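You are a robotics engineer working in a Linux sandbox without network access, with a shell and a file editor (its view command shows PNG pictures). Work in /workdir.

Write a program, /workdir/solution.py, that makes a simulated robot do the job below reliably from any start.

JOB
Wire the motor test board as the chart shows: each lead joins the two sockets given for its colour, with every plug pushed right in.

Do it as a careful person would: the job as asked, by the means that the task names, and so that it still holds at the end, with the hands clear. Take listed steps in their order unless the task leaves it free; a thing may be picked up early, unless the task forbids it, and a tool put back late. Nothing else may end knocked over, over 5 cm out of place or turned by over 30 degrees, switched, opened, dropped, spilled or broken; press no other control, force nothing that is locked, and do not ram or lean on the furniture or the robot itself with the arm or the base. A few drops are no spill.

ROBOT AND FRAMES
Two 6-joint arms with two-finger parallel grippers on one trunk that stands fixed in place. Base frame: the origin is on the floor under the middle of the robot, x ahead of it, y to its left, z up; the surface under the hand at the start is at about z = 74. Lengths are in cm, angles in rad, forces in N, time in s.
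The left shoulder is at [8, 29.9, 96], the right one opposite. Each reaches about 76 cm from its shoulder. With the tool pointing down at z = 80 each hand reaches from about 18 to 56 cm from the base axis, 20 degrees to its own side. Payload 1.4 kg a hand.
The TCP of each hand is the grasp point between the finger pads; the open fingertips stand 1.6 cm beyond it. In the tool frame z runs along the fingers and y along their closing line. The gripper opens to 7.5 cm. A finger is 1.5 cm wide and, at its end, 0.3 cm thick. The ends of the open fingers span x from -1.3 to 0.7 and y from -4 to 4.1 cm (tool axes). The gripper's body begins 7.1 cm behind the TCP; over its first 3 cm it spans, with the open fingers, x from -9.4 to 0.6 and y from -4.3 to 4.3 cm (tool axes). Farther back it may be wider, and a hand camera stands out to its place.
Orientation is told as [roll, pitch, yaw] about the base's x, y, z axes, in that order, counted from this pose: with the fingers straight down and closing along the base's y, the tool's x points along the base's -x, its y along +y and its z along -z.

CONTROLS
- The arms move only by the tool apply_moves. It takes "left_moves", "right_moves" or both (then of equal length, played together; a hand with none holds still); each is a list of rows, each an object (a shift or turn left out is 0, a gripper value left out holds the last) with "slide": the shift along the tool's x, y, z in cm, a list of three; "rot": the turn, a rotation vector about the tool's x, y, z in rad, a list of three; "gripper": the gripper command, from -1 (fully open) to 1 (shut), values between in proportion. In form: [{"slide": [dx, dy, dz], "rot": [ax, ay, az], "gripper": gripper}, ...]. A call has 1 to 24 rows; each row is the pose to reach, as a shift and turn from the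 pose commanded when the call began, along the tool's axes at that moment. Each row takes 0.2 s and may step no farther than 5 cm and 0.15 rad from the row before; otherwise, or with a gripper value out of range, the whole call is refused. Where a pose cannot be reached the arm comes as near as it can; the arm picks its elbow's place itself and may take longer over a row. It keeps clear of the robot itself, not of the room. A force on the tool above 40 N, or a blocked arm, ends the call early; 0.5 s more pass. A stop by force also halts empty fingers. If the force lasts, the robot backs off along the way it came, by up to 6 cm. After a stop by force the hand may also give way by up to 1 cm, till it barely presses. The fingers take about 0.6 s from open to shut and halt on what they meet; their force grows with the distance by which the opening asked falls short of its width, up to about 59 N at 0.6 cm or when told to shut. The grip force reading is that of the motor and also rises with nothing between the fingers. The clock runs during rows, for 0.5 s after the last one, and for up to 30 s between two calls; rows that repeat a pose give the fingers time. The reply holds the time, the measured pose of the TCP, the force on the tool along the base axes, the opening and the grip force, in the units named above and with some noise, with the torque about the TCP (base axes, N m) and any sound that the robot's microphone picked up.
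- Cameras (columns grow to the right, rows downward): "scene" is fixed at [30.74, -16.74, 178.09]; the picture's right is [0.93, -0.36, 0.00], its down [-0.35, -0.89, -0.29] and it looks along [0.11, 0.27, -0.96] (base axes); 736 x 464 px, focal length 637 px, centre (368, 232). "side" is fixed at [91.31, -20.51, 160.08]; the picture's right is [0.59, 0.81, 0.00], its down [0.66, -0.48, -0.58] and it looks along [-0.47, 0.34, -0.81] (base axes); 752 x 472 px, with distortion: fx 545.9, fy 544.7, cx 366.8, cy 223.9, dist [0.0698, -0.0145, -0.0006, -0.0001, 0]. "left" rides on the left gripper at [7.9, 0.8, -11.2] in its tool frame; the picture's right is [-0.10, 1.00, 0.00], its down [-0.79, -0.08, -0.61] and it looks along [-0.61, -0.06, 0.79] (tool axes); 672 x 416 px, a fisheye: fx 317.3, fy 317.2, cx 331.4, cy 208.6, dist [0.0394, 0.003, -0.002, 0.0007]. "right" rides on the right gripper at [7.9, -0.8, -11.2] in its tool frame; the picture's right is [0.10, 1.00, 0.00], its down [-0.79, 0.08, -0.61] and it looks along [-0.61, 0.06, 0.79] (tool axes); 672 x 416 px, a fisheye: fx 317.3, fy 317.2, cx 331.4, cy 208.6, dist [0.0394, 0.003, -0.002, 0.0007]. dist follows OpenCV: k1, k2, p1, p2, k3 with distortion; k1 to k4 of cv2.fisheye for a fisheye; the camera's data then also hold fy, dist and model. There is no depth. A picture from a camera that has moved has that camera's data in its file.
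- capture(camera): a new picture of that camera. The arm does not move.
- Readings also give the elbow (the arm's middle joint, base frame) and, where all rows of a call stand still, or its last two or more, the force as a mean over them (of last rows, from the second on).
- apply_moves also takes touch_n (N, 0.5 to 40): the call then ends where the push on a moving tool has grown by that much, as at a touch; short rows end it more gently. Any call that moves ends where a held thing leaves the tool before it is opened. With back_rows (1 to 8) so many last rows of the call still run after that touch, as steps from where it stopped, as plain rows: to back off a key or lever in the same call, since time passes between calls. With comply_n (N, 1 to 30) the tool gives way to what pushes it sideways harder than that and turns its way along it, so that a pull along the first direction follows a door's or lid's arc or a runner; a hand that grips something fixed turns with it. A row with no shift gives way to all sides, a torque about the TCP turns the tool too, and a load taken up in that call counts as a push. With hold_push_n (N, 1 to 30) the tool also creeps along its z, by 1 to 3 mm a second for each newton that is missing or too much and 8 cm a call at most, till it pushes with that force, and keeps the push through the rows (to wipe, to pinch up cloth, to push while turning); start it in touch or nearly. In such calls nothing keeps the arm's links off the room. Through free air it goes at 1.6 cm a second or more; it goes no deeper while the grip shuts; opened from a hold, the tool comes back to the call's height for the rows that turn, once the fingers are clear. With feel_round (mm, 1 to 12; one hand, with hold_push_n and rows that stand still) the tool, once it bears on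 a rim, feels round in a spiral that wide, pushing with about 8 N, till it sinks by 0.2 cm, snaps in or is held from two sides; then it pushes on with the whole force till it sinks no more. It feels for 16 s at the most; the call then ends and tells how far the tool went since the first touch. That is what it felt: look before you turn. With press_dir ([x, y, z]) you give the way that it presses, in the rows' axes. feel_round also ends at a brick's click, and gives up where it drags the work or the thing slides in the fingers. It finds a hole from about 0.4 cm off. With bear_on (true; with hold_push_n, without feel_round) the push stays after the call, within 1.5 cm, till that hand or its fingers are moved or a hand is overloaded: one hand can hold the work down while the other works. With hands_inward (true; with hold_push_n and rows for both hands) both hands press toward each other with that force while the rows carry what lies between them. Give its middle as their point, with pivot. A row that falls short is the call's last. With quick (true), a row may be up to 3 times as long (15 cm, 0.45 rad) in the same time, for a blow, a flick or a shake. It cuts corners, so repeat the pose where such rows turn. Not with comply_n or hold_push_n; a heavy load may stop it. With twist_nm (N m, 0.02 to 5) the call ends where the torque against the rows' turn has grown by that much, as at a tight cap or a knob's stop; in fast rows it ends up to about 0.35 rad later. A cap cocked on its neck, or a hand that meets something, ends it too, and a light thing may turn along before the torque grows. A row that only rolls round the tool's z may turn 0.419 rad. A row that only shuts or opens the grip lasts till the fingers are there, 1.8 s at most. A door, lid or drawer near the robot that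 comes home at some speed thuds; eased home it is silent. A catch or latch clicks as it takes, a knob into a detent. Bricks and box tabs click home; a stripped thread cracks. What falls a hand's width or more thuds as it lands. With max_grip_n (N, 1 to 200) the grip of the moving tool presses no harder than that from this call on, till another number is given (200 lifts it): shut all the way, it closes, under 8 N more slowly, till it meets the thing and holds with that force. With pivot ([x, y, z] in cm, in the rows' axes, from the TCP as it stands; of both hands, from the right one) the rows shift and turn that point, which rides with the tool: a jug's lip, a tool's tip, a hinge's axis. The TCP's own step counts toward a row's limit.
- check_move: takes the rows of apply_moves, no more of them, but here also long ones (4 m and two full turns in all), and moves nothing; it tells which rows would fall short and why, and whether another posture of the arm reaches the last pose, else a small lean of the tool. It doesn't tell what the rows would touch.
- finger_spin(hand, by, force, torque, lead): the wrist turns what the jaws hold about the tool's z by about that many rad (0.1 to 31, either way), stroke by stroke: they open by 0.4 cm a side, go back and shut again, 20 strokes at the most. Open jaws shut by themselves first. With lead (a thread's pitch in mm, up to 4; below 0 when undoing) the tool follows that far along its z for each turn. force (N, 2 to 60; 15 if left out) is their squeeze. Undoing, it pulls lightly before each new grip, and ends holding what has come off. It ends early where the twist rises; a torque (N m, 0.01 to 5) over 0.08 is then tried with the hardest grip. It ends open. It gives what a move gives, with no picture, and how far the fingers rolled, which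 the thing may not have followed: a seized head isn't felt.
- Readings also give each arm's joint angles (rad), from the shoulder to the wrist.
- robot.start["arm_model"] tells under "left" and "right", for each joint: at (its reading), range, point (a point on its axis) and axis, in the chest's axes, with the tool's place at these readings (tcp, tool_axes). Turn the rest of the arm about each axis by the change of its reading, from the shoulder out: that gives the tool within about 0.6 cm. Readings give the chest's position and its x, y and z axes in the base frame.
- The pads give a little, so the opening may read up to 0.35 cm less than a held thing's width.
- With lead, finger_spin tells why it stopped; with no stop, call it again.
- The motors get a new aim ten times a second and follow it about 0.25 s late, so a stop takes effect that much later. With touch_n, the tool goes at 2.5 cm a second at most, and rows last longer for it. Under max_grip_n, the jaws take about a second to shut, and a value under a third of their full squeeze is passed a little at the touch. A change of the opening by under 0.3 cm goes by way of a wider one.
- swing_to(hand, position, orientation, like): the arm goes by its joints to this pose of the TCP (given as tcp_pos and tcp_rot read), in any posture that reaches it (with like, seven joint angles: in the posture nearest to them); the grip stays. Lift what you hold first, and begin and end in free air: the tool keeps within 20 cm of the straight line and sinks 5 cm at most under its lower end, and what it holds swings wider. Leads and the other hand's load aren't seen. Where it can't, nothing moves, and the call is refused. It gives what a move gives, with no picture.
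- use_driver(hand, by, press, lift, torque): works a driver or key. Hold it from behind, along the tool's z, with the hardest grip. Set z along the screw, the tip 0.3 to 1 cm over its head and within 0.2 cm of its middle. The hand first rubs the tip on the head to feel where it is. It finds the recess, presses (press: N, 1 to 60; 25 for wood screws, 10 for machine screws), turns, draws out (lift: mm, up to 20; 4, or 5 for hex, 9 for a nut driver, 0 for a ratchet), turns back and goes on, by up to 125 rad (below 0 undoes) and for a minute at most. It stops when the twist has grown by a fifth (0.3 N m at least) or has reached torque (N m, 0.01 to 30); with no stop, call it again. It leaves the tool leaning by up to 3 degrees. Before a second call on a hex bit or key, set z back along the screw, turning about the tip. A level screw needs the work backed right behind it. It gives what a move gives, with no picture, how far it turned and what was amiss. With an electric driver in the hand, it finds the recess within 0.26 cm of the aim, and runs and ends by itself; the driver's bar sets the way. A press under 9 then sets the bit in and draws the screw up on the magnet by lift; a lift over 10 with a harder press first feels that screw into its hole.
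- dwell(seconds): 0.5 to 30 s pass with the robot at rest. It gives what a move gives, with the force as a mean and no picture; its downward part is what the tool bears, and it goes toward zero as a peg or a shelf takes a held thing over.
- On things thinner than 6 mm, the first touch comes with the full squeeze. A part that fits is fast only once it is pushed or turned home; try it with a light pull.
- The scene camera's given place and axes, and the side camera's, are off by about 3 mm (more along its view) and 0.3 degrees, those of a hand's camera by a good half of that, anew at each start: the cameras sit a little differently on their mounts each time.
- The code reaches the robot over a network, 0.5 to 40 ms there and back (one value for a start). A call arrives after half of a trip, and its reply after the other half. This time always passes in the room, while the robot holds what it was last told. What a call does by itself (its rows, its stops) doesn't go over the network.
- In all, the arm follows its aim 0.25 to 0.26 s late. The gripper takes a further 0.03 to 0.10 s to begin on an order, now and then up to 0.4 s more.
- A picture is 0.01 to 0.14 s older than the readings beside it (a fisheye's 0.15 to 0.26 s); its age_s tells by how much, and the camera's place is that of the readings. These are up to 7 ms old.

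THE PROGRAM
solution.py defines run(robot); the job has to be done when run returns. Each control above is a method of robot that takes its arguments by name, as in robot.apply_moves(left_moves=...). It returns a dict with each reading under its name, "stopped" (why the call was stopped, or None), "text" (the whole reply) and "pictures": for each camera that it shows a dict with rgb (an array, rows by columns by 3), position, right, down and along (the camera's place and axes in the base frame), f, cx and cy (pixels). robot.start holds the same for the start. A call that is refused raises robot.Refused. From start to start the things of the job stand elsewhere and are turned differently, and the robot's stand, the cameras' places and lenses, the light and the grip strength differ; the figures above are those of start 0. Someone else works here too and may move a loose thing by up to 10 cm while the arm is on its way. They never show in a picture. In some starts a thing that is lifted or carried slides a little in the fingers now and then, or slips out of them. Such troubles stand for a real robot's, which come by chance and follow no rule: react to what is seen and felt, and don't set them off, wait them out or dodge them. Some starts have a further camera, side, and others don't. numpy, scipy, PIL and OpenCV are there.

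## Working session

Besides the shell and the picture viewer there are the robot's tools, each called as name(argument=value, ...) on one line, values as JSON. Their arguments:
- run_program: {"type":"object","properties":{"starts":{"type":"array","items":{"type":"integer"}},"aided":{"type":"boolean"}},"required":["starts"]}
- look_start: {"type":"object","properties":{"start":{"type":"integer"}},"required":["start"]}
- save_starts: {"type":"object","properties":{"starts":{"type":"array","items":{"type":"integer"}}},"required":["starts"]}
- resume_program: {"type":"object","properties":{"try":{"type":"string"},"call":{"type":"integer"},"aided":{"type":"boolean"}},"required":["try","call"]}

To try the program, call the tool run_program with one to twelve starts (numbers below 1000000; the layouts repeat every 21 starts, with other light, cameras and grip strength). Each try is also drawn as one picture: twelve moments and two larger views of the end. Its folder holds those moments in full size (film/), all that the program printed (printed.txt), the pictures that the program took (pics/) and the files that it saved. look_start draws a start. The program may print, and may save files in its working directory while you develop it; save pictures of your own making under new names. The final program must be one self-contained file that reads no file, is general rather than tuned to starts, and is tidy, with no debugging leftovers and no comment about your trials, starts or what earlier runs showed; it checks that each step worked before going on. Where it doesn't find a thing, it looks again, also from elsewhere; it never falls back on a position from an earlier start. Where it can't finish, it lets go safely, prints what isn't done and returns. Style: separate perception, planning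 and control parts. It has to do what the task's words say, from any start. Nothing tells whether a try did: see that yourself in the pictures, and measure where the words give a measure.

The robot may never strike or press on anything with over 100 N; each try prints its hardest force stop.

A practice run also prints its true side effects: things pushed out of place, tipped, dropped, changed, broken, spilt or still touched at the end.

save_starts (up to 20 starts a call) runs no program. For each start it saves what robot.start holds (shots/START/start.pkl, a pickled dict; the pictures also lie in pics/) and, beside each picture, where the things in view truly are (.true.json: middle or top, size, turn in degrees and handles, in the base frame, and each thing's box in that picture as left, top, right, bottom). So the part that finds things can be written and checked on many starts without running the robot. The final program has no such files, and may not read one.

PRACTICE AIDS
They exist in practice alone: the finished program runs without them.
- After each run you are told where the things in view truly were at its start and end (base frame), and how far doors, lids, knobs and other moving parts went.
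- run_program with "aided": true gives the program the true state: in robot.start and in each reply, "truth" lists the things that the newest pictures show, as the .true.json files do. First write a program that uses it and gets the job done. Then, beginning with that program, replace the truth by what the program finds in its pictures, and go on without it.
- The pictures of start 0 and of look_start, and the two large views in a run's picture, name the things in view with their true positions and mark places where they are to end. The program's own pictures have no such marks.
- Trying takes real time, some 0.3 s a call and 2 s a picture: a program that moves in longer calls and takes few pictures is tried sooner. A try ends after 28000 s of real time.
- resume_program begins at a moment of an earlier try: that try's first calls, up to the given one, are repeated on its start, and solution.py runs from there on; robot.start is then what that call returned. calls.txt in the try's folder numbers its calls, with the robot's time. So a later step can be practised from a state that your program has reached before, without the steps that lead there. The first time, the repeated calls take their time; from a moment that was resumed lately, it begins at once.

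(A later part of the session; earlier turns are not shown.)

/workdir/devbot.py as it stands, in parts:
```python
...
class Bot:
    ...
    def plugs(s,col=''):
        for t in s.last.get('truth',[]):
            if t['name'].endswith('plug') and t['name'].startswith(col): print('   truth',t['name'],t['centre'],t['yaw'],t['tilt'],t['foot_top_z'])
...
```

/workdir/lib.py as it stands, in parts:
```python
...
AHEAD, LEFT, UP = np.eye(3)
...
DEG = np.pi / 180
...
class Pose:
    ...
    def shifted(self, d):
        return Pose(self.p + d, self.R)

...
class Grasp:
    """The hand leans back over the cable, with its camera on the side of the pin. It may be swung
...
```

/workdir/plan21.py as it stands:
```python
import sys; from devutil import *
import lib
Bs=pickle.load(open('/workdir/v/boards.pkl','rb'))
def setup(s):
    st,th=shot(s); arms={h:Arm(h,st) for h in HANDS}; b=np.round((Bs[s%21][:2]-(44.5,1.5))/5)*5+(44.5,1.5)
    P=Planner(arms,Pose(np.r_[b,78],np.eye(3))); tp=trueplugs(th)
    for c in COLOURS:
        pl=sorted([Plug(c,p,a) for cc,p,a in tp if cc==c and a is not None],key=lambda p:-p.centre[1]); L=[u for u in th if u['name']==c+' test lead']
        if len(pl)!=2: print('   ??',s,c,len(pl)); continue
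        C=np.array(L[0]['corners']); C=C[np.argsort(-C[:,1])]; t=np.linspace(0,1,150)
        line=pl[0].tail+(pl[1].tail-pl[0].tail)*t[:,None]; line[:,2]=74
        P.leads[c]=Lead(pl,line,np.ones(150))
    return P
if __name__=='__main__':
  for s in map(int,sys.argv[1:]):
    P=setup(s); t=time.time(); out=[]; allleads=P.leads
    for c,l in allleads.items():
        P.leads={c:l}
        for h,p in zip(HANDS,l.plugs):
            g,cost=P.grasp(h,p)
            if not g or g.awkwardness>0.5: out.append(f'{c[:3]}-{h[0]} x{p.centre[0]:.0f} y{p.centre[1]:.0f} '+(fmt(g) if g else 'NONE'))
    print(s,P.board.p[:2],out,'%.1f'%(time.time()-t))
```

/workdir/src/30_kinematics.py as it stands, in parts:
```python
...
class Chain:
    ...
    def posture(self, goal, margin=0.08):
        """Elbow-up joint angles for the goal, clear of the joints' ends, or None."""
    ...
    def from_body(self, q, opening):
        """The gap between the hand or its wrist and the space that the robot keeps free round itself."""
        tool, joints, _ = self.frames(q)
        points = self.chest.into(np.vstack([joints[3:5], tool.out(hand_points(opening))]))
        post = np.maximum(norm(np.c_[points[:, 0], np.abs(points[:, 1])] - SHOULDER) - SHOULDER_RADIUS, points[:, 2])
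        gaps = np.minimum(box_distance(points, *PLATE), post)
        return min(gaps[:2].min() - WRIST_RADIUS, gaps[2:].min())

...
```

```bash
cd /workdir; cat > /tmp/p3.py <<'E'
import sys; sys.path.insert(0,'/workdir')
from plan21 import *
P=setup(8); p=P.leads['blue'].plugs[0]; ch=P.arms['left'].chain; print(p)
for lean in (30,26,10):
  for sw in (0,10,20,30,40):
    for he in (0,8,16,24):
        g=Grasp(lean*DEG,sw*DEG,he*DEG); o=[]
        for r in (0,4.5):
            pose=g.pose(p).shifted(r*UP); q=ch.posture(pose,0.0); o.append(None if q is None else (round(ch.from_body(q,g.opening),1),q.round(2).tolist()))
        if any(o) and o[0] and o[0][0]>-0.5: print(lean,sw,he,o)
E
python3 /tmp/p3.py
```

```text
Plug(colour='blue', centre=array([18.2, 27.1, 74.6]), axis=array([0., 1., 0.]), score=0.0)
30 10 16 [(np.float64(0.0), [0.7, 0.64, 2.35, 0.72, 1.71, -0.74]), (np.float64(0.0), [0.7, 0.46, 2.35, 0.9, 1.71, -0.74])]
30 10 24 [(np.float64(0.1), [0.64, 0.7, 2.27, 0.82, 1.66, -0.84]), (np.float64(0.1), [0.64, 0.53, 2.28, 0.99, 1.66, -0.84])]
30 20 16 [(np.float64(-0.2), [0.61, 0.65, 2.31, 0.76, 1.66, -0.66]), (np.float64(-0.2), [0.61, 0.48, 2.31, 0.93, 1.66, -0.66])]
30 20 24 [(np.float64(-0.1), [0.55, 0.71, 2.24, 0.85, 1.61, -0.77]), (np.float64(-0.1), [0.55, 0.54, 2.25, 1.01, 1.61, -0.77])]
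30 30 8 [(np.float64(-0.4), [0.59, 0.63, 2.34, 0.7, 1.69, -0.47]), (np.float64(-0.4), [0.59, 0.45, 2.34, 0.88, 1.69, -0.47])]
30 30 16 [(np.float64(-0.3), [0.52, 0.66, 2.29, 0.78, 1.62, -0.59]), (np.float64(-0.3), [0.52, 0.5, 2.28, 0.95, 1.62, -0.59])]
30 30 24 [(np.float64(-0.2), [0.46, 0.72, 2.22, 0.86, 1.55, -0.7]), (np.float64(-0.2), [0.46, 0.55, 2.22, 1.02, 1.55, -0.7])]
30 40 16 [(np.float64(-0.4), [0.43, 0.67, 2.27, 0.79, 1.57, -0.52]), (np.float64(-0.4), [0.43, 0.51, 2.27, 0.96, 1.57, -0.52])]
30 40 24 [(np.float64(-0.3), [0.37, 0.72, 2.21, 0.87, 1.5, -0.64]), (np.float64(-0.3), [0.37, 0.56, 2.21, 1.02, 1.5, -0.64])]
26 10 16 [(np.float64(0.0), [0.66, 0.58, 2.4, 0.68, 1.68, -0.77]), (np.float64(0.0), [0.66, 0.4, 2.39, 0.87, 1.68, -0.77])]
26 10 24 [(np.float64(0.1), [0.6, 0.65, 2.31, 0.79, 1.63, -0.87]), (np.float64(0.1), [0.6, 0.48, 2.31, 0.96, 1.63, -0.87])]
26 20 16 [(np.float64(-0.2), [0.58, 0.59, 2.36, 0.71, 1.64, -0.69]), (np.float64(-0.2), [0.58, 0.42, 2.35, 0.89, 1.64, -0.69])]
26 20 24 [(np.float64(-0.1), [0.52, 0.66, 2.28, 0.81, 1.58, -0.8]), (np.float64(-0.1), [0.52, 0.49, 2.28, 0.98, 1.58, -0.8])]
26 30 8 [(np.float64(-0.4), [0.56, 0.56, 2.4, 0.65, 1.66, -0.5]), (np.float64(-0.4), [0.56, 0.39, 2.38, 0.84, 1.66, -0.5])]
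26 30 16 [(np.float64(-0.3), [0.49, 0.6, 2.34, 0.73, 1.59, -0.62]), (np.float64(-0.3), [0.49, 0.43, 2.33, 0.91, 1.59, -0.62])]
26 30 24 [(np.float64(-0.2), [0.43, 0.66, 2.27, 0.82, 1.53, -0.73]), (np.float64(-0.2), [0.43, 0.5, 2.26, 0.99, 1.53, -0.73])]
26 40 8 [(np.float64(-0.4), [0.48, 0.57, 2.37, 0.67, 1.62, -0.41]), (np.float64(-0.4), [0.48, 0.4, 2.36, 0.85, 1.62, -0.41])]
26 40 16 [(np.float64(-0.4), [0.41, 0.61, 2.32, 0.74, 1.55, -0.54]), (np.float64(-0.4), [0.41, 0.44, 2.31, 0.92, 1.55, -0.54])]
26 40 24 [(np.float64(-0.3), [0.34, 0.66, 2.26, 0.82, 1.48, -0.66]), (np.float64(-0.3), [0.34, 0.5, 2.25, 0.99, 1.48, -0.66])]
10 0 24 [(np.float64(0.1), [0.5, 0.46, 2.46, 0.67, 1.53, -1.12]), (np.float64(0.1), [0.5, 0.28, 2.44, 0.87, 1.53, -1.12])]
10 10 16 [(np.float64(-0.2), [0.48, 0.37, 2.55, 0.55, 1.54, -0.94]), (np.float64(-0.0), [0.48, 0.18, 2.51, 0.77, 1.54, -0.94])]
10 10 24 [(np.float64(0.0), [0.42, 0.47, 2.44, 0.67, 1.49, -1.03]), (np.float64(0.0), [0.42, 0.29, 2.42, 0.88, 1.49, -1.03])]
10 20 16 [(np.float64(-0.2), [0.41, 0.38, 2.54, 0.55, 1.51, -0.84]), (np.float64(-0.2), [0.41, 0.19, 2.5, 0.78, 1.51, -0.84])]
10 20 24 [(np.float64(-0.1), [0.35, 0.47, 2.43, 0.67, 1.45, -0.94]), (np.float64(-0.1), [0.35, 0.3, 2.41, 0.87, 1.45, -0.94])]
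10 30 16 [(np.float64(-0.2), [0.34, 0.38, 2.53, 0.55, 1.48, -0.74]), (np.float64(-0.2), [0.34, 0.2, 2.49, 0.77, 1.48, -0.74])]
10 30 24 [(np.float64(-0.2), [0.27, 0.47, 2.43, 0.66, 1.41, -0.85]), (np.float64(-0.2), [0.27, 0.3, 2.4, 0.86, 1.41, -0.85])]
10 40 16 [(np.float64(-0.3), [0.27, 0.38, 2.52, 0.54, 1.44, -0.64]), (np.float64(-0.2), [0.27, 0.2, 2.49, 0.76, 1.44, -0.64])]
10 40 24 [(np.float64(-0.2), [0.19, 0.46, 2.44, 0.65, 1.37, -0.76]), (np.float64(-0.2), [0.19, 0.29, 2.41, 0.85, 1.37, -0.76])]
```

```bash
cd /workdir; ls; wc -l src/*; cat opt.json; cat build.py
```

```text
__pycache__
build.py
calls.py
cloudless.py
dev.py
devbot.py
devutil.py
ed.py
held.py
lastpics.py
lib.py
lk.py
mont.py
nt.sh
old
opt.json
parts
pics
plan21.py
pr.py
pushes.py
resume.txt
runs
shots
solution.py
src
start0
stiff.py
tab.py
tmpl.png
v
   161 src/10_geometry.py
    80 src/20_view.py
   161 src/21_board.py
   215 src/22_plugs.py
   114 src/23_outline.py
   127 src/24_leads.py
    63 src/25_chart.py
   131 src/30_kinematics.py
   381 src/40_planning.py
   203 src/50_control.py
   290 src/60_skills.py
   150 src/70_job.py
    78 src/90_dev.py
  2154 total
{"limit":1100}
import glob,sys,re
src=''.join(open(f).read() for f in sorted(glob.glob('/workdir/src/[0-8]*.py')))
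if 'final' in sys.argv:
    src=''.join(l for l in src.splitlines(True) if '#DEV' not in l)
else:
    src+=''.join(open(f).read() for f in sorted(glob.glob('/workdir/src/9*.py')))
open('/workdir/lib.py','w').write(src)
if 'lib' not in sys.argv: open('/workdir/solution.py','w').write(src)
print(len(src.splitlines()),'lines')
```

```bash
cd /workdir; cat src/40_planning.py
```

```text
# ----------------------------------------------------------------------------------------------
# Planning: poses
# ----------------------------------------------------------------------------------------------

LEAN = 30 * DEG  # of the hand along a lying plug
GRIP_BACK, GRIP_RISE = 0.75, 1.1  # of the TCP, from the middle of the plug
OPENING = 2.5
LOOK_RISES = (4.5, 14.0)  # of the hand over its grasp, for a last look
STATION = np.array([-7.0, 0, 4.0])  # of the pin's tip from its socket, while the plug is measured
STATION_SPAN = 12.0  # farther to the side, a camera next to the plug sees too little of the board
HAND_GAP = 3.5


@dataclass(frozen=True)
class Grasp:
    """The hand leans back over the cable, with its camera on the side of the pin. It may be swung
    off the plug's line, heeled over to one side, opened less, or kept high enough to pass over
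    another cable. A plug that is only moved may also be taken the other way round."""
    lean: float = LEAN
    swing: float = 0.0
    heel: float = 0.0
    narrow: bool = False
    high: bool = False
    backward: bool = False

    @property
    def can_plug_in(self):
        return self.lean > 0.8 * LEAN and not self.backward

    @property
    def opening(self):
        return OPENING - 0.5 * self.narrow + 0.7 * abs(self.swing)

    @property
    def awkwardness(self):
        return ((self.swing / 0.4) ** 2 + (self.heel / 0.25) ** 2 + abs(self.lean - LEAN) / 0.15
                + 0.6 * self.narrow + 1.0 * self.high + 0.5 * self.backward)

    def pose(self, plug):
        way = -plug.axis if self.backward else plug.axis
        axis = turn(self.swing * UP) @ way
        up = turn(self.heel * axis) @ unit(UP - axis * axis[2])
        R = tool_axes(axis * np.sin(self.lean) - up * np.cos(self.lean), axis)
        pose = Pose(plug.centre - GRIP_BACK * self.lean / LEAN * way + GRIP_RISE * up, R)
        tips = pose.out([finger_points(self.opening, side)[:4] for side in (1, -1)])
        lowest = max(plug.centre[2] - BODY_WIDTH / 2 + 0.1, BENCH_Z + 0.5 * self.high)
        return pose.shifted(max(0.0, lowest - tips[..., 2].min()) * UP)

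    def crowding(self, pose, balls):
        """How far any of these balls comes too near the space over which the fingers close."""
        x, y, z = pose.into(balls[:, :3]).T
        low, high, thick = (np.interp(z, FINGER_CUTS[::-1, 0], FINGER_CUTS[::-1, k]) for k in (1, 2, 3))
        outside = np.c_[z - FINGER_CUTS[0, 0], 0.75 * (low - x), x - high, np.abs(y) - self.opening / 2 - thick]
        return (balls[:, 3] + 0.12 - norm(np.maximum(outside, 0))).max(initial=0.0)


GRASPS = sorted((Grasp(lean * DEG, swing * DEG, heel * DEG, *flags) for lean, swing, heel, *flags in itertools.product(
    (30, 26, 10), (0, 10, -10, 20, -20, 30, -30), (0, 8, -8, 16, -16, 24, -24), *[(False, True)] * 3)),
    key=lambda grasp: grasp.awkwardness)


def well_held(colour):
    """A plug as the plainest grasp holds it, in the tool frame."""
    plug = Plug(colour, LYING_Z * UP, AHEAD)
    return plug.seen_from(Grasp().pose(plug))


def holding_pose(held, tip, yaw, dip=np.pi / 2):
    """The tool's pose in which the held plug has its tip at a point and dips under the level by this
    much, while the hand's camera faces this way."""
    axis = -heading(yaw) * np.cos(dip) - UP * np.sin(dip)
    R = tool_axes(axis, heading(yaw + np.pi / 2)) @ tool_axes(held.axis, LEFT).T
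    return Pose(tip - R @ held.tip, R)


def look_pose(eye, target, above, aside=0.0):
    """The tool's pose with its camera at a point, seeing the target this far above the middle of its
    picture, and turned this far to the left of it."""
    sight = unit(target - eye)
    ahead = turn(aside * UP) @ unit(sight * (1, 1, 0))
    lean = CAMERA_DIP + above - np.arcsin(-sight[2])
    R = tool_axes(ahead * np.sin(lean) - UP * np.cos(lean), -ahead * np.cos(lean) - UP * np.sin(lean))
    return Pose(eye - R @ CAMERA_IN_TOOL, R)


def cable_needed(a, b):
    """About how much cable it takes to join two plugs without a sharp bend."""
    return norm((a.tail - 2.0 * a.axis) - (b.tail - 2.0 * b.axis)) + 4.0


@dataclass
class Step:
    """Which hand takes which plug next: both of a lead, to wire it; or one, to move it to a place."""
    picks: dict
    place: Plug = None


@dataclass
class Approach:
    """How a plug is brought to a socket: the way its hand faces, and the stops of both hands while it
    is measured and while it is put in."""
    yaw: float
    measuring: dict
    plugging: dict


@dataclass
class Stop:
    """A true pose of a tool, and the joints' readings there."""
    pose: Pose
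    q: np.ndarray

    def towards(self, other, part):
        return Stop(self.pose.moved(part * self.pose.twist_to(other.pose)), self.q + part * (other.q - self.q))


def paced(ways, stride, swing=0.125):
    """Ways of equal length in steps of at most a stride, a swing and a joint's pace; gentle at the
    ends."""
    def effort(a, b):
        twist = a.pose.twist_to(b.pose)
        return max(norm(twist[:3]) / stride, norm(twist[3:]) / swing, np.abs(a.q - b.q).max() / 0.2, 1e-6)
    total = np.r_[0, np.cumsum(np.max([list(map(effort, way, way[1:])) for way in ways.values()], axis=0))]
    steps = np.r_[0.5, np.ones(int(total[-1])), 0.5]
    marks = np.interp(np.cumsum(steps)[:-1] / steps.sum() * total[-1], total, np.arange(len(total)))
    return {hand: [way[int(at)].towards(way[int(at) + 1], at % 1) for at in marks] + way[-1:]
            for hand, way in ways.items()}


# ----------------------------------------------------------------------------------------------
# Planning: room, routes and the order of the work
# ----------------------------------------------------------------------------------------------

class Planner:
    """Knows the board and what stands in it, and plans for both arms."""

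    def __init__(self, arms, board):
        self.arms, self.board = arms, board
        self.seated = {}  # the colour in each filled socket
        self.leads = {}  # those last seen on the bench, by colour

    @property
    def yaw(self):
        return turn_of(self.board.R)[2]

    def socket(self, index):
        return self.board.out(SOCKETS[index])

    def standing(self, colour, index):
        """A plug as it stands in a socket."""
        return Plug(colour, self.socket(index) + BODY_LENGTH / 2 * UP, -UP)

    def room(self, pose, opening, held=None):
        """The least distance of a hand and its plug from the board, the plugs in it and the bench."""
        points = pose.out(np.vstack([hand_points(opening)] + ([held.tip] if held else [])))
        solids = BOARD_SOLIDS + tuple((SOCKETS[i] - (0.8, 0.8, 0), SOCKETS[i] + (0.8, 0.8, 5)) for i in self.seated)
        low, high = np.array(solids).transpose(1, 0, 2)
        fingertips = norm(points - pose.p) < 4.5
        return min(box_distance(self.board.into(points)[:, None], low, high).min(),
                   (points[:, 2] - BENCH_Z + 2.0 * fingertips).min())

    def stop(self, hand, pose, margin=0.05, opening=OPENING):
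        """The stop at a pose, or None if that is out of reach."""
        arm = self.arms[hand]
        q = arm.chain.posture(pose, 0.0)
        if q is None:
            return None
        q, miss = arm.chain.inverse(arm.as_read(pose, q), q, margin)
        return Stop(pose, q) if miss < 0.05 and arm.chain.from_body(q, opening) > 0.5 else None

    def here(self, hand):
        return Stop(self.arms[hand].pose, self.arms[hand].q)

    def apart(self, stops):
        """The gap between the two arms."""
        (a, ra), (b, rb) = (self.arms[hand].chain.skeleton(stops[hand].q) for hand in HANDS)
        return (norm(a[:, None] - b) - ra[:, None] - rb).min()

    def clear_of(self, hand, stop, others, gap=HAND_GAP):
        return all(self.apart({hand: stop, OTHER[hand]: other}) > gap for other in others if other)

    def plugs_at(self, stops):
        """The plugs that the hands hold at these stops, then those in the sockets."""
        return ([arm.held.carried_by(stops[hand].pose) for hand, arm in self.arms.items() if arm.held]
                + [self.standing(colour, index) for index, colour in self.seated.items()])

    def cable_used(self, stops):
        """The most cable that a held plug needs to the other end of its lead, where that is fast."""
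        plugs = self.plugs_at(stops)
        return max((cable_needed(a, b) for a in plugs[:len(plugs) - len(self.seated)] for b in plugs
                    if a is not b and a.colour == b.colour), default=0.0)

    def route(self, hand, goal, bulge):
        """Stops on a way that keeps clear of the board and the robot. The TCP goes straight, or over a hump, while
        the tool turns as the joints would; the way may bulge to the hand's own side."""
        arm, start, best = self.arms[hand], self.here(hand), None
        opening = min(arm.opening, OPENING + 0.5)

        def room(stop):
            return self.room(stop.pose, opening, arm.held)
        need = min(2.0, room(start), room(goal)) - 0.2
        s = np.linspace(0, 1, 25)
        joints = start.q + s[:, None] * (goal.q - start.q)
        first, last = (turn_of(stop.pose.R @ arm.chain.forward(stop.q).R.T) for stop in (start, goal))
        turns = [turn(first + t * (last - first)) @ arm.chain.forward(q).R for t, q in zip(s, joints)]
        for hump in (0, 3 * UP, 3 * UP + 3 * AHEAD, 6 * UP - 2 * AHEAD, 6 * UP + 6 * AHEAD, 10 * UP - 4 * AHEAD,
                     12 * UP + 4 * AHEAD):
            line = (start.pose.p + s[:, None] * (goal.pose.p - start.pose.p)
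                    + np.sin(np.pi * s)[:, None] * (hump + bulge * SIDE[hand] * LEFT))
            stops = []
            for p, R, q in zip(line, turns, joints):
                q, miss = arm.chain.inverse(arm.as_read(Pose(p, R), q), q, 0.04)
                stops.append(Stop(Pose(p, R) if miss < 0.05 else arm.as_true(arm.chain.forward(q), q), q))
            stops[0], stops[-1] = start, goal
            least = min(*map(room, stops), *(need + 2 * (arm.chain.from_body(stop.q, opening) - 0.2)
                                             for stop in stops[2:-2]))
            if best is None or least > best[0]:
                best = least, stops
            if least >= need:
                break
        return best[1]

    def journey(self, goals, stride):
        """For each hand, a stop a row to its goal. They go round or wait for each other, to keep the
        arms apart and the cable slack. None if that can't be had."""
        starts = {hand: self.here(hand) for hand in HANDS}
        ends = (starts, {**starts, **goals})
        gap = min(HAND_GAP, *map(self.apart, ends)) - 1.0
        cable = max(CABLE_LENGTH - 1.0, *map(self.cable_used, ends)) + 0.5
        for bulge in (0, 2.5, 5, 8):
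            routes = {hand: self.route(hand, goals[hand], bulge) if hand in goals else [starts[hand]] * 25
                      for hand in HANDS}
            for wait, late in ((0, None), *itertools.product((5, 12, 24), HANDS)):
                ways = {hand: route[:1] * wait + route if hand == late else route + route[-1:] * wait
                        for hand, route in routes.items()}
                moments = (dict(zip(ways, stops)) for stops in zip(*ways.values()))
                if all(self.apart(stops) >= gap and self.cable_used(stops) <= cable for stops in moments):
                    return paced({hand: ways[hand] for hand in goals}, stride)
        return None

    def survey(self, hand, lean=0.0, out=0.0):
        """High over the leads, looking at them and at the board; farther back as the hand leans."""
        for back, height in itertools.product((29, 27, 25, 22, 19), (33, 30, 27)):
            eye = self.board.out((-back, SIDE[hand] * (15 + out), height))
            stop = self.stop(hand, look_pose(eye, eye + self.board.R @ (1, 0, -1), 45 * DEG - CAMERA_DIP + lean))
            if stop:
                return stop
        return self.aside(hand)

    def before_chart(self, hand, aside, height):
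        """Over the board, with the chart's diagram in clear view."""
        poses = (look_pose(self.board.out((-back, SIDE[hand] * aside, height)), self.board.out(ChartEye.MIDDLE), 19 * DEG)
                 for back in (10, 14, 18))
        return next(filter(None, (self.stop(hand, pose) for pose in poses)), None)

    def aside(self, hand):
        return self.stop(hand, Pose((33, SIDE[hand] * 40, 97), TOOL_DOWN))

    def watch(self, hand, target, holder, distances):
        """From beside a held plug, clear of the stops of the arm that holds it."""
        for distance, rise, swing in itertools.product(distances, (28, 20, 36), (0, 10, 20, 30)):
            way = turn(SIDE[hand] * swing * DEG * UP) @ self.board.R @ (SIDE[hand] * LEFT)
            eye = target + distance * (way * np.cos(rise * DEG) + UP * np.sin(rise * DEG))
            stop = self.stop(hand, look_pose(eye, target, 10 * DEG, -SIDE[hand] * 18 * DEG))
            if (stop and self.room(stop.pose, OPENING, self.arms[hand].held) > 2.0 and self.clear_of(hand, stop, holder)
                    and all(self.cable_used({hand: stop, OTHER[hand]: other}) < CABLE_LENGTH - 2 for other in holder)):
                return stop
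        return None

    def approach(self, hand, held, index):
        """The approach to a socket, or None. The other hand stands off after the measuring, so that the
        cable spans a wide arch and not a loop that may fall over a hand."""
        other, socket = OTHER[hand], self.socket(index)
        station = self.board.out(np.clip(SOCKETS[index], -STATION_SPAN, STATION_SPAN) + STATION)
        front = socket + self.board.R @ (STATION + 2 * AHEAD)
        for yaw in self.yaw - SIDE[hand] * np.array([0, 10, -10, 20, 30, 40]) * DEG:
            shown, before = (self.stop(hand, holding_pose(held, tip, yaw)) for tip in (station, front))
            home = self.stop(hand, holding_pose(held, socket - PIN_LENGTH * UP, yaw), 0.2)
            if shown and before and home and self.room(home.pose, OPENING) > 0:
                near = self.watch(other, station, [shown], (26, 28, 30, 33))
                far = self.watch(other, front - 3 * AHEAD, [before, home], (35, 32, 29))
                if near and far:
                    return Approach(yaw, {hand: shown, other: near}, {hand: before, other: far})
        return None

    def others(self, colour):
        """Balls that fill the other leads on the bench."""
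        return np.vstack([np.zeros((0, 4))] + [lead.balls() for name, lead in self.leads.items() if name != colour])

    def elbow_room(self, plug):
        """How far a lying plug is from the other leads."""
        balls = self.others(plug.colour)
        return (norm(balls[:, :3] - plug.centre) - balls[:, 3]).min(initial=np.inf)

    def grasp(self, hand, plug, place=None, most=np.inf):
        """The best grasp that has room and is in reach, and what speaks against it; or None. It has to
        serve for setting the plug down at the place, or without one for putting it in."""
        balls, best, least, in_reach = self.others(plug.colour), None, most, {}
        for grasp in itertools.takewhile(lambda grasp: grasp.awkwardness < least, GRASPS):
            key = (grasp.lean, grasp.swing, grasp.heel, grasp.backward)
            if not (place or grasp.can_plug_in) or not in_reach.get(key, True):
                continue
            poses = [grasp.pose(where) for where in (plug, place) if where]
            room = min(self.room(pose, grasp.opening) for pose in poses)
            cost = grasp.awkwardness + 5 * max(0, 0.6 - room) + 8 * grasp.crowding(poses[0], balls)
            if room > -0.1 and cost < least:
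                if key not in in_reach:
                    in_reach[key] = all(self.stop(hand, pose.shifted(rise * UP), opening=grasp.opening)
                                        for pose in poses for rise in (0, LOOK_RISES[0]))
                if in_reach[key]:
                    best, least = grasp, cost
        return best, least if best else np.inf

    def lanes(self, hand, colour):
        """Places for a plug on a hand's side of the bench, pointing outward; the freest first."""
        places = (Plug(colour, self.board.out((-back, SIDE[hand] * 18, BODY_WIDTH / 2 - PANEL_HEIGHT)),
                       self.board.R @ (SIDE[hand] * LEFT)) for back in (18, 15, 21, 12))
        return sorted(places, key=lambda place: -min(self.elbow_room(place), 2.5))

    def moves(self, lead, covered, costs):
        """Plugs of a lead, places for them and what speaks against these. One that is woven in with
        others has an end lifted over them; one that lies free is laid straight, its worse end first."""
        for end, plug in enumerate(lead.plugs):
            if covered:
                place = lead.uncrossed(end, self.leads.values())
                if place:
                    yield plug, place, 0.5 * norm(place.centre - plug.centre)
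                continue
            side = HANDS[end] if len(lead.plugs) == 2 else HANDS[int(self.board.into(plug.centre)[1] > 0)]
            place = next(place for place in self.lanes(side, plug.colour) if norm(place.centre - plug.centre) > 2.5)
            for swing in (0, 1, -1, 2, -2):
                yield (plug, Plug(plug.colour, place.centre, turn(swing * 45 * DEG * UP) @ place.axis),
                       3 * abs(swing) + 10 * (costs[end] < max(costs)))

    def next_step(self, setbacks, failures):
        """Wire a lead that lies free, the nearer to the board the better. Where there is none, or it has
        failed again and again as it lies, move a plug. None if nothing can be done."""
        best, least, moves = None, np.inf, []
        for colour, lead in self.leads.items():
            covered = any(lead.lies_under(other) for other in self.leads.values() if other is not lead)
            late = 3.0 * setbacks[colour] - 0.5 * self.board.into(lead.line)[:, 0].mean()
            picks = dict(zip(HANDS, lead.plugs))
            costs = [self.grasp(*pick)[1] for pick in picks.items()] if len(picks) == 2 else [np.inf]
            cost = late + 45 * covered + 14 * failures[colour] + sum(costs)
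            if cost < least:
                best, least = Step(picks), cost
            moves += [(late + 25 + cost, plug, place) for plug, place, cost in self.moves(lead, covered, costs)]
        for cost, plug, place in sorted(moves, key=lambda move: move[0]):
            for hand in sorted(HANDS, key=lambda hand: -SIDE[hand] * place.centre[1]):
                grasp, against = self.grasp(hand, plug, place, min(least - cost, 12))
                if grasp:
                    best, least = Step({hand: plug}, place), cost + against
        return best

    def laying(self, hand, height):
        """With the held plug's tip this high over the bench before the board, pointing outward."""
        held = self.arms[hand].held
        for place, swing, dip in itertools.product(self.lanes(hand, held.colour), (90, 75, 105), (30, 45)):
            pose = holding_pose(held, np.r_[place.tip[:2], BENCH_Z + height], self.yaw - SIDE[hand] * swing * DEG, dip * DEG)
            stop = self.stop(hand, pose)
            if stop and self.room(pose, OPENING, held) > 0.2 and self.stop(hand, pose.shifted((0.6 - height) * UP)):
                return stop
        return None

    def make_way(self, hand, others):
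        """A stop clear of these stops of the other arm. A hand with a plug tips outward with it."""
        arm = self.arms[hand]
        if arm.held:
            plug = arm.held.carried_by(arm.pose)
            yaw = np.arctan2(-arm.pose.R[0, 1], arm.pose.R[1, 1])
            options = (self.stop(hand, holding_pose(
                arm.held, np.r_[plug.tip[:2], BENCH_Z + 2.5] + inward * dip * heading(yaw) - back * AHEAD, yaw, dip))
                for inward, dip, back in itertools.product((2.5, -6), np.array([35, 50, 65]) * DEG, (0, 3)))
        else:
            options = (self.survey(hand, out=out) for out in (0, 8, 16, 24))
        if self.clear_of(hand, self.here(hand), others, 5.0 if arm.held and plug.axis[2] > -0.3 else HAND_GAP):
            return self.here(hand)
        return next((stop for stop in options if stop and self.room(stop.pose, OPENING, arm.held) > 1.0
                     and self.clear_of(hand, stop, others)), None)
```

```bash
cd /workdir; cat src/50_control.py src/70_job.py
```

```text
# ----------------------------------------------------------------------------------------------
# Control
# ----------------------------------------------------------------------------------------------

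MAX_ROWS = 24


class Trouble(Exception):
    """A step didn't work; the message says what was seen or felt."""


class Arm:
    """The state of one arm: what it reads, what it was told, where it truly is and what it holds."""

    def __init__(self, hand, start):
        chest = Pose(start["chest position"], orthonormal(np.array(start["chest axes"]).T))
        self.hand = hand
        self.chain = Chain(start["arm_model"][hand], chest)
        self.calibration = Calibration(self.chain)
        self.update(start)
        self.command = self.read
        self.mount = self.read.inv() * View(start["pictures"][hand]).pose
        self.held = None  # a plug, in the tool frame

    def update(self, reply):
        def reading(name):
            return np.array(reply[f"{self.hand}_{name}"], float)
        self.read = Pose(reading("tcp_pos"),
                         Rotation.from_euler("xyz", reading("tcp_rot")).as_matrix() @ TOOL_DOWN)
        self.joint_angles = reading("joint angles")
        self.q = self.joint_angles[JOINTS]
        self.opening = float(reading("opening"))
        self.force = reading("mean force" if f"{self.hand}_mean force" in reply else "force")
        self.torque = reading("wrist_torque")

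    @property
    def pose(self):
        return self.as_true(self.read, self.q)

    def as_true(self, read, q):
        return read.moved(self.calibration.twist(q))

    def as_read(self, pose, q):
        return pose.moved(-self.calibration.twist(q))

    def felt_at(self, point):
        """The force on a point under the TCP. The torque tells its sideways part a second time."""
        x, y, z = self.read.R @ point / 100
        down = self.force[2]
        return (self.force + ((self.torque[1] + x * down) / z, (y * down - self.torque[0]) / z, down)) / 2

    def pose_bearing(self, point):
        """The tool's true pose while a force on a point of it bends the wrist."""
        J = self.chain.jacobian(self.q, point)
        return self.pose.moved(self.chain.jacobian(self.q) @ (UNREAD_GIVE * (self.felt_at(point) @ J[:3]) / 100))

    def pressing_on(self, point, twist, force):
        """The command under which a point of the tool goes on by a twist and pushes harder by a force."""
        J = self.chain.jacobian(self.q, point)
        q, _ = self.chain.inverse(self.command, self.q)
        step = np.linalg.solve(J, twist) + JOINT_GIVE * (force @ J[:3]) / 100
        return self.command.moved(self.chain.forward(q).twist_to(self.chain.forward(q + step)))


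def steps_between(a, b, stride, swing=0.13):
    """Poses from a (left out) to b that lie no more than a stride and a swing apart."""
    twist = a.twist_to(b)
    n = int(max(norm(twist[:3]) / stride, norm(twist[3:]) / swing)) + 1
    return [a.moved(twist * (i + 1) / n) for i in range(n)]


class Rig:
    """Both arms and the cameras."""

    def __init__(self, robot):
        self.robot = robot
        self.arms = {hand: Arm(hand, robot.start) for hand in HANDS}

    def _note(self, reply):
        for arm in self.arms.values():
            arm.update(reply)

    def play(self, tracks, grips=None, rest=0):
        """Command the hands through poses, a row each; returns what was heard on the way."""
        grips, heard = grips or {}, ""
        tracks = {hand: list(tracks.get(hand, [])) or [self.arms[hand].command]
                  for hand in HANDS if hand in tracks or hand in grips}
        for hand, track in tracks.items():
            track[:1] = steps_between(self.arms[hand].command, track[0], 4.0, 0.14)
        length = max(map(len, tracks.values())) + rest
        for first in range(0, length, MAX_ROWS):
            rows = range(first, min(first + MAX_ROWS, length))
            parts = {hand: [track[min(i, len(track) - 1)] for i in rows] for hand, track in tracks.items()}
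            try:
                reply = self.robot.apply_moves(**{f"{hand}_moves": self._rows(hand, part, grips.get(hand))
                                                  for hand, part in parts.items()})
            except self.robot.Refused as refusal:
                raise Trouble(f"a move was refused ({refusal})") from refusal
            heard += str(reply.get("heard", ""))
            self._note(reply)
            if reply["stopped"] or "out of reach" in reply["text"]:
                for hand in parts:
                    self.anchor(hand)
                raise Trouble(f"a move ended early ({reply['stopped'] or 'a pose was out of reach'})")
            for hand, part in parts.items():
                self.arms[hand].command = part[-1]
        return heard

    def _rows(self, hand, poses, opening):
        origin, rows = self.arms[hand].command.inv(), []
        for pose in poses:
            step = origin * pose
            rows.append({"slide": step.p.tolist(), "rot": turn_of(step.R).tolist()})
            if opening is not None:
                rows[-1]["gripper"] = float(np.clip(1 - 2 * opening / FULL_OPENING, -1, 1))
        return rows

    def follow(self, ways, grips=None, rest=2):
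        """Go through stops, a row each."""
        self.play({hand: [self.arms[hand].as_read(stop.pose, stop.q) for stop in way]
                   for hand, way in ways.items()}, grips, rest)

    def anchor(self, hand):
        """Rows count from a command that isn't told; a swing to where the hand is makes it known."""
        arm = self.arms[hand]
        arm.command = arm.read
        try:
            self._note(self.robot.swing_to(
                hand=hand, position=arm.read.p.tolist(), like=arm.joint_angles.tolist(),
                orientation=Rotation.from_matrix(arm.read.R @ TOOL_DOWN).as_euler("xyz").tolist()))
        except self.robot.Refused:
            self._note(self.robot.dwell(seconds=0.5))

    def nudge(self, hand, goal, stride=1.5, rest=1, opening=None):
        """A short straight move by as much as the tool truly lacks to the goal."""
        arm = self.arms[hand]
        command = arm.command.moved(arm.read.twist_to(arm.as_read(goal, arm.q)))
        self.play({hand: steps_between(arm.command, command, stride)}, {hand: opening}, rest)

    def shift(self, hand, by, stride=1.5, rest=1):
        command = self.arms[hand].command
        self.play({hand: steps_between(command, command.shifted(by), stride)}, rest=rest)

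    def aim(self, hand, point, target, within, tries=5):
        """Shift the tool till a point of it is at the target; the joints stick, so it takes tries."""
        arm = self.arms[hand]
        for _ in range(tries):
            lack = target - arm.pose.out(point)
            if norm(lack * (1, 1, 0.5)) < within:
                break
            self.shift(hand, lack * (1.0 if norm(lack) > 0.4 else 0.8))

    def push(self, hand, point, twist, force):
        """Let a point of the tool go on by a twist and push harder by a force."""
        arm = self.arms[hand]
        return self.play({hand: steps_between(arm.command, arm.pressing_on(point, twist, force), 0.7)}, rest=2)

    def drive(self, hand, point, axes, rise, harder):
        """One step up or down of a point that runs in a guide: the tool is turned back to these axes
        and gives way to the side load."""
        arm = self.arms[hand]
        twist = np.r_[rise * UP, 0.5 * turn_of(axes @ arm.pose_bearing(point).R.T)]
        return self.push(hand, point, twist,
                         0.7 * np.clip(arm.felt_at(point), -4, 4) * (1, 1, 0) + np.sign(rise) * harder * UP)

    def ease(self, hand, point):
        """Take the load off a point of the tool that is held fast."""
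        arm = self.arms[hand]
        for share in (0.75, 0.7, 0.6):
            load = arm.felt_at(point) - UP
            if norm(load) < 2.5:
                break
            self.push(hand, point, np.zeros(6), share * load)

    def stir(self, hand, radius):
        """Move the tool round in a level spiral that widens to a radius, and back."""
        command, turns = self.arms[hand].command, np.arange(1, 22) / 7
        return self.play({hand: [command.shifted(radius * min(t / 2, 1) * heading(2 * np.pi * t)) for t in turns]
                          + [command]}, rest=2)

    def grip(self, hand, opening):
        self.play({}, {hand: opening}, rest=1)

    def picture(self, camera):
        """A new view; that of a hand is placed where the hand is thought to be, with both hands
        marked as being in the way."""
        view = View(self.robot.capture(camera=camera)["pictures"][camera])
        if camera in self.arms:
            arm = self.arms[camera]
            arm.read = view.pose * arm.mount.inv()
            view = view.at(arm.pose * arm.mount)
        return view

    def hide_hands(self, view, camera, margin=3):
        """The view with the hands marked as being in the way."""
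        view = view.at(view.pose)
        view.hidden = np.zeros_like(view.hidden)
        for hand, arm in self.arms.items():
            for piece in hand_pieces(arm.opening)[:-1 if hand == camera else None]:
                view.hide(arm.pose.out(piece), margin)
        return view


# ----------------------------------------------------------------------------------------------
# The job
# ----------------------------------------------------------------------------------------------

SURVEY_LEANS = (-7 * DEG, 14 * DEG)
MOST_SETBACKS = 14


class Job:
    """Find the board, read the chart, and wire lead after lead till none is left."""

    def __init__(self, robot):
        self.rig = Rig(robot)
        self.arms = self.rig.arms
        self.fixed_cameras = [camera for camera in robot.start["pictures"] if camera not in HANDS]
        self.skills = self.planner = None
        self.chart = None  # for each colour its two sockets, the left one first
        self.setbacks = Counter()  # for each colour, in all
        self.failures = Counter()  # and since that lead was last moved
        self.colour = None  # of the lead in work

    def find_board(self):
        """Find the board with the fixed cameras; the hands' cameras have to bear that out."""
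        eye = BoardEye()
        views = [View(self.rig.robot.start["pictures"][camera]) for camera in self.fixed_cameras]
        for hand in HANDS:
            self.rig.anchor(hand)
        for attempt in range(4):
            self.skills = Skills(self.rig, eye, eye.agree(views))
            self.planner = self.skills.planner
            note("board", board=self.planner.board.p)  #DEV
            looks = self.skills.survey(SURVEY_LEANS[1], 5.0 * attempt)
            if any(placed for _, placed in looks):
                return
            views = [view for view, _ in looks] + [self.rig.picture(camera) for camera in self.fixed_cameras]
        raise Trouble("the board wasn't found")

    def chart_views(self):
        """Views of the chart, as they are needed: from the fixed cameras, then from the hands."""
        yield from map(self.rig.picture, self.fixed_cameras)
        for (aside, height), hand in itertools.product(((6, 24), (12, 20), (0, 28), (18, 26)), HANDS):
            stop = self.planner.before_chart(hand, aside, height)
            way = stop and self.planner.make_way(OTHER[hand], [stop])
            if way:
                self.skills.travel({hand: stop, OTHER[hand]: way})
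                yield self.skills.look(hand)[0]

    def read_chart(self):
        readings = (ChartEye().read(view, self.planner.board) for view in self.chart_views())
        self.chart = next(filter(None, readings), None)
        if not self.chart:
            raise Trouble("the chart couldn't be read")
        for colour, sockets in self.chart.items():
            print(f"Chart: {colour} joins", " and ".join(SOCKET_NAMES[index] for index in sockets))

    def unwired(self):
        seated = list(self.planner.seated.values()) if self.planner else []
        return [colour for colour in COLOURS if seated.count(colour) < 2]

    def check_sockets(self, looks):
        """Strike off the plugs whose sockets these looks show to be empty."""
        views = [view for view, placed in looks if placed]
        for index in self.skills.board_eye.empty_sockets(views, self.planner.board) & set(self.planner.seated):
            self.colour = self.planner.seated.pop(index)
            raise Trouble(f"the {self.colour} plug is no longer in {SOCKET_NAMES[index]}")

    def find_leads(self):
        """Find the leads that are still to be wired; look from elsewhere while one is missing."""
        evidences = []
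        for out in (0.0, 9.0, -4.0):
            for lean in SURVEY_LEANS:
                looks = self.skills.survey(lean, out)
                self.check_sockets(looks)
                evidences += [Evidence(view, 40) for view, _ in looks]
            leads = {colour: self.skills.lead_eye.find(evidences, colour) for colour in self.unwired()}
            if all(lead and len(lead.plugs) == 2 for lead in leads.values()):
                break
        self.planner.leads = {colour: lead for colour, lead in leads.items() if lead}

    def do_next(self):
        self.find_leads()
        step = self.planner.next_step(self.setbacks, self.failures)
        if not step:
            raise Trouble("no lead was found that a hand can take")
        note("next", picks={hand: plug.colour for hand, plug in step.picks.items()}, place=step.place and (step.place.centre, step.place.axis))  #DEV
        for hand, plug in step.picks.items():
            self.colour = plug.colour
            self.skills.pick(hand, plug, step.place)
        if step.place:
            self.setbacks[self.colour] += 1
            self.failures[self.colour] = 0
            self.skills.lay_down()
        else:
            for hand, index in zip(HANDS, self.chart[self.colour]):
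                self.skills.plug_in(hand, index)

    def clear_up(self):
        """After a setback: get the lead in work back on the bench, and both hands empty."""
        skills, seated = self.skills, self.planner.seated
        for hand, arm in self.arms.items():
            if arm.opening < 0.2 and hand in skills.in_socket:
                skills.leave(hand)
            elif arm.opening < 0.2:
                arm.held = None
                skills.resting.pop(hand, None)
            elif hand in skills.in_socket:
                skills.pull(hand)
        for colour in self.unwired():
            for hand, index in zip(HANDS, self.chart[colour]):
                if index in seated:
                    skills.unplug(hand, index)
        skills.lay_down()

    def wire_all(self):
        """It ends with the hands drawn back, on a look that shows no socket empty."""
        while sum(self.setbacks.values()) < MOST_SETBACKS:
            checkpoint(self)  #DEV
            try:
                self.clear_up()
                if not self.unwired():
                    return self.check_sockets(self.skills.survey(SURVEY_LEANS[1]))
                self.do_next()
            except Trouble as trouble:
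                print(f"Setback: {trouble}")
                note("TROUBLE", what=trouble)  #DEV
                self.setbacks[self.colour] += 1
                self.failures[self.colour] += 1
        raise Trouble("there were too many setbacks")

    def give_up(self):
        """Lay down what the hands hold, let go and draw back, as far as each of these can be done."""
        for step in (self.clear_up, self.skills.let_go, self.skills.draw_back) if self.chart else ():
            try:
                step()
            except Trouble as trouble:
                print(f"Setback: {trouble}")


def run(robot):
    job = Job(robot)
    try:
        job.find_board()
        job.read_chart()
        job.wire_all()
    except Trouble as trouble:
        print(f"Giving up: {trouble}")
        job.give_up()
    print(f"Not wired: {', '.join(job.unwired())}" if job.unwired() else "All five leads are wired.")
```

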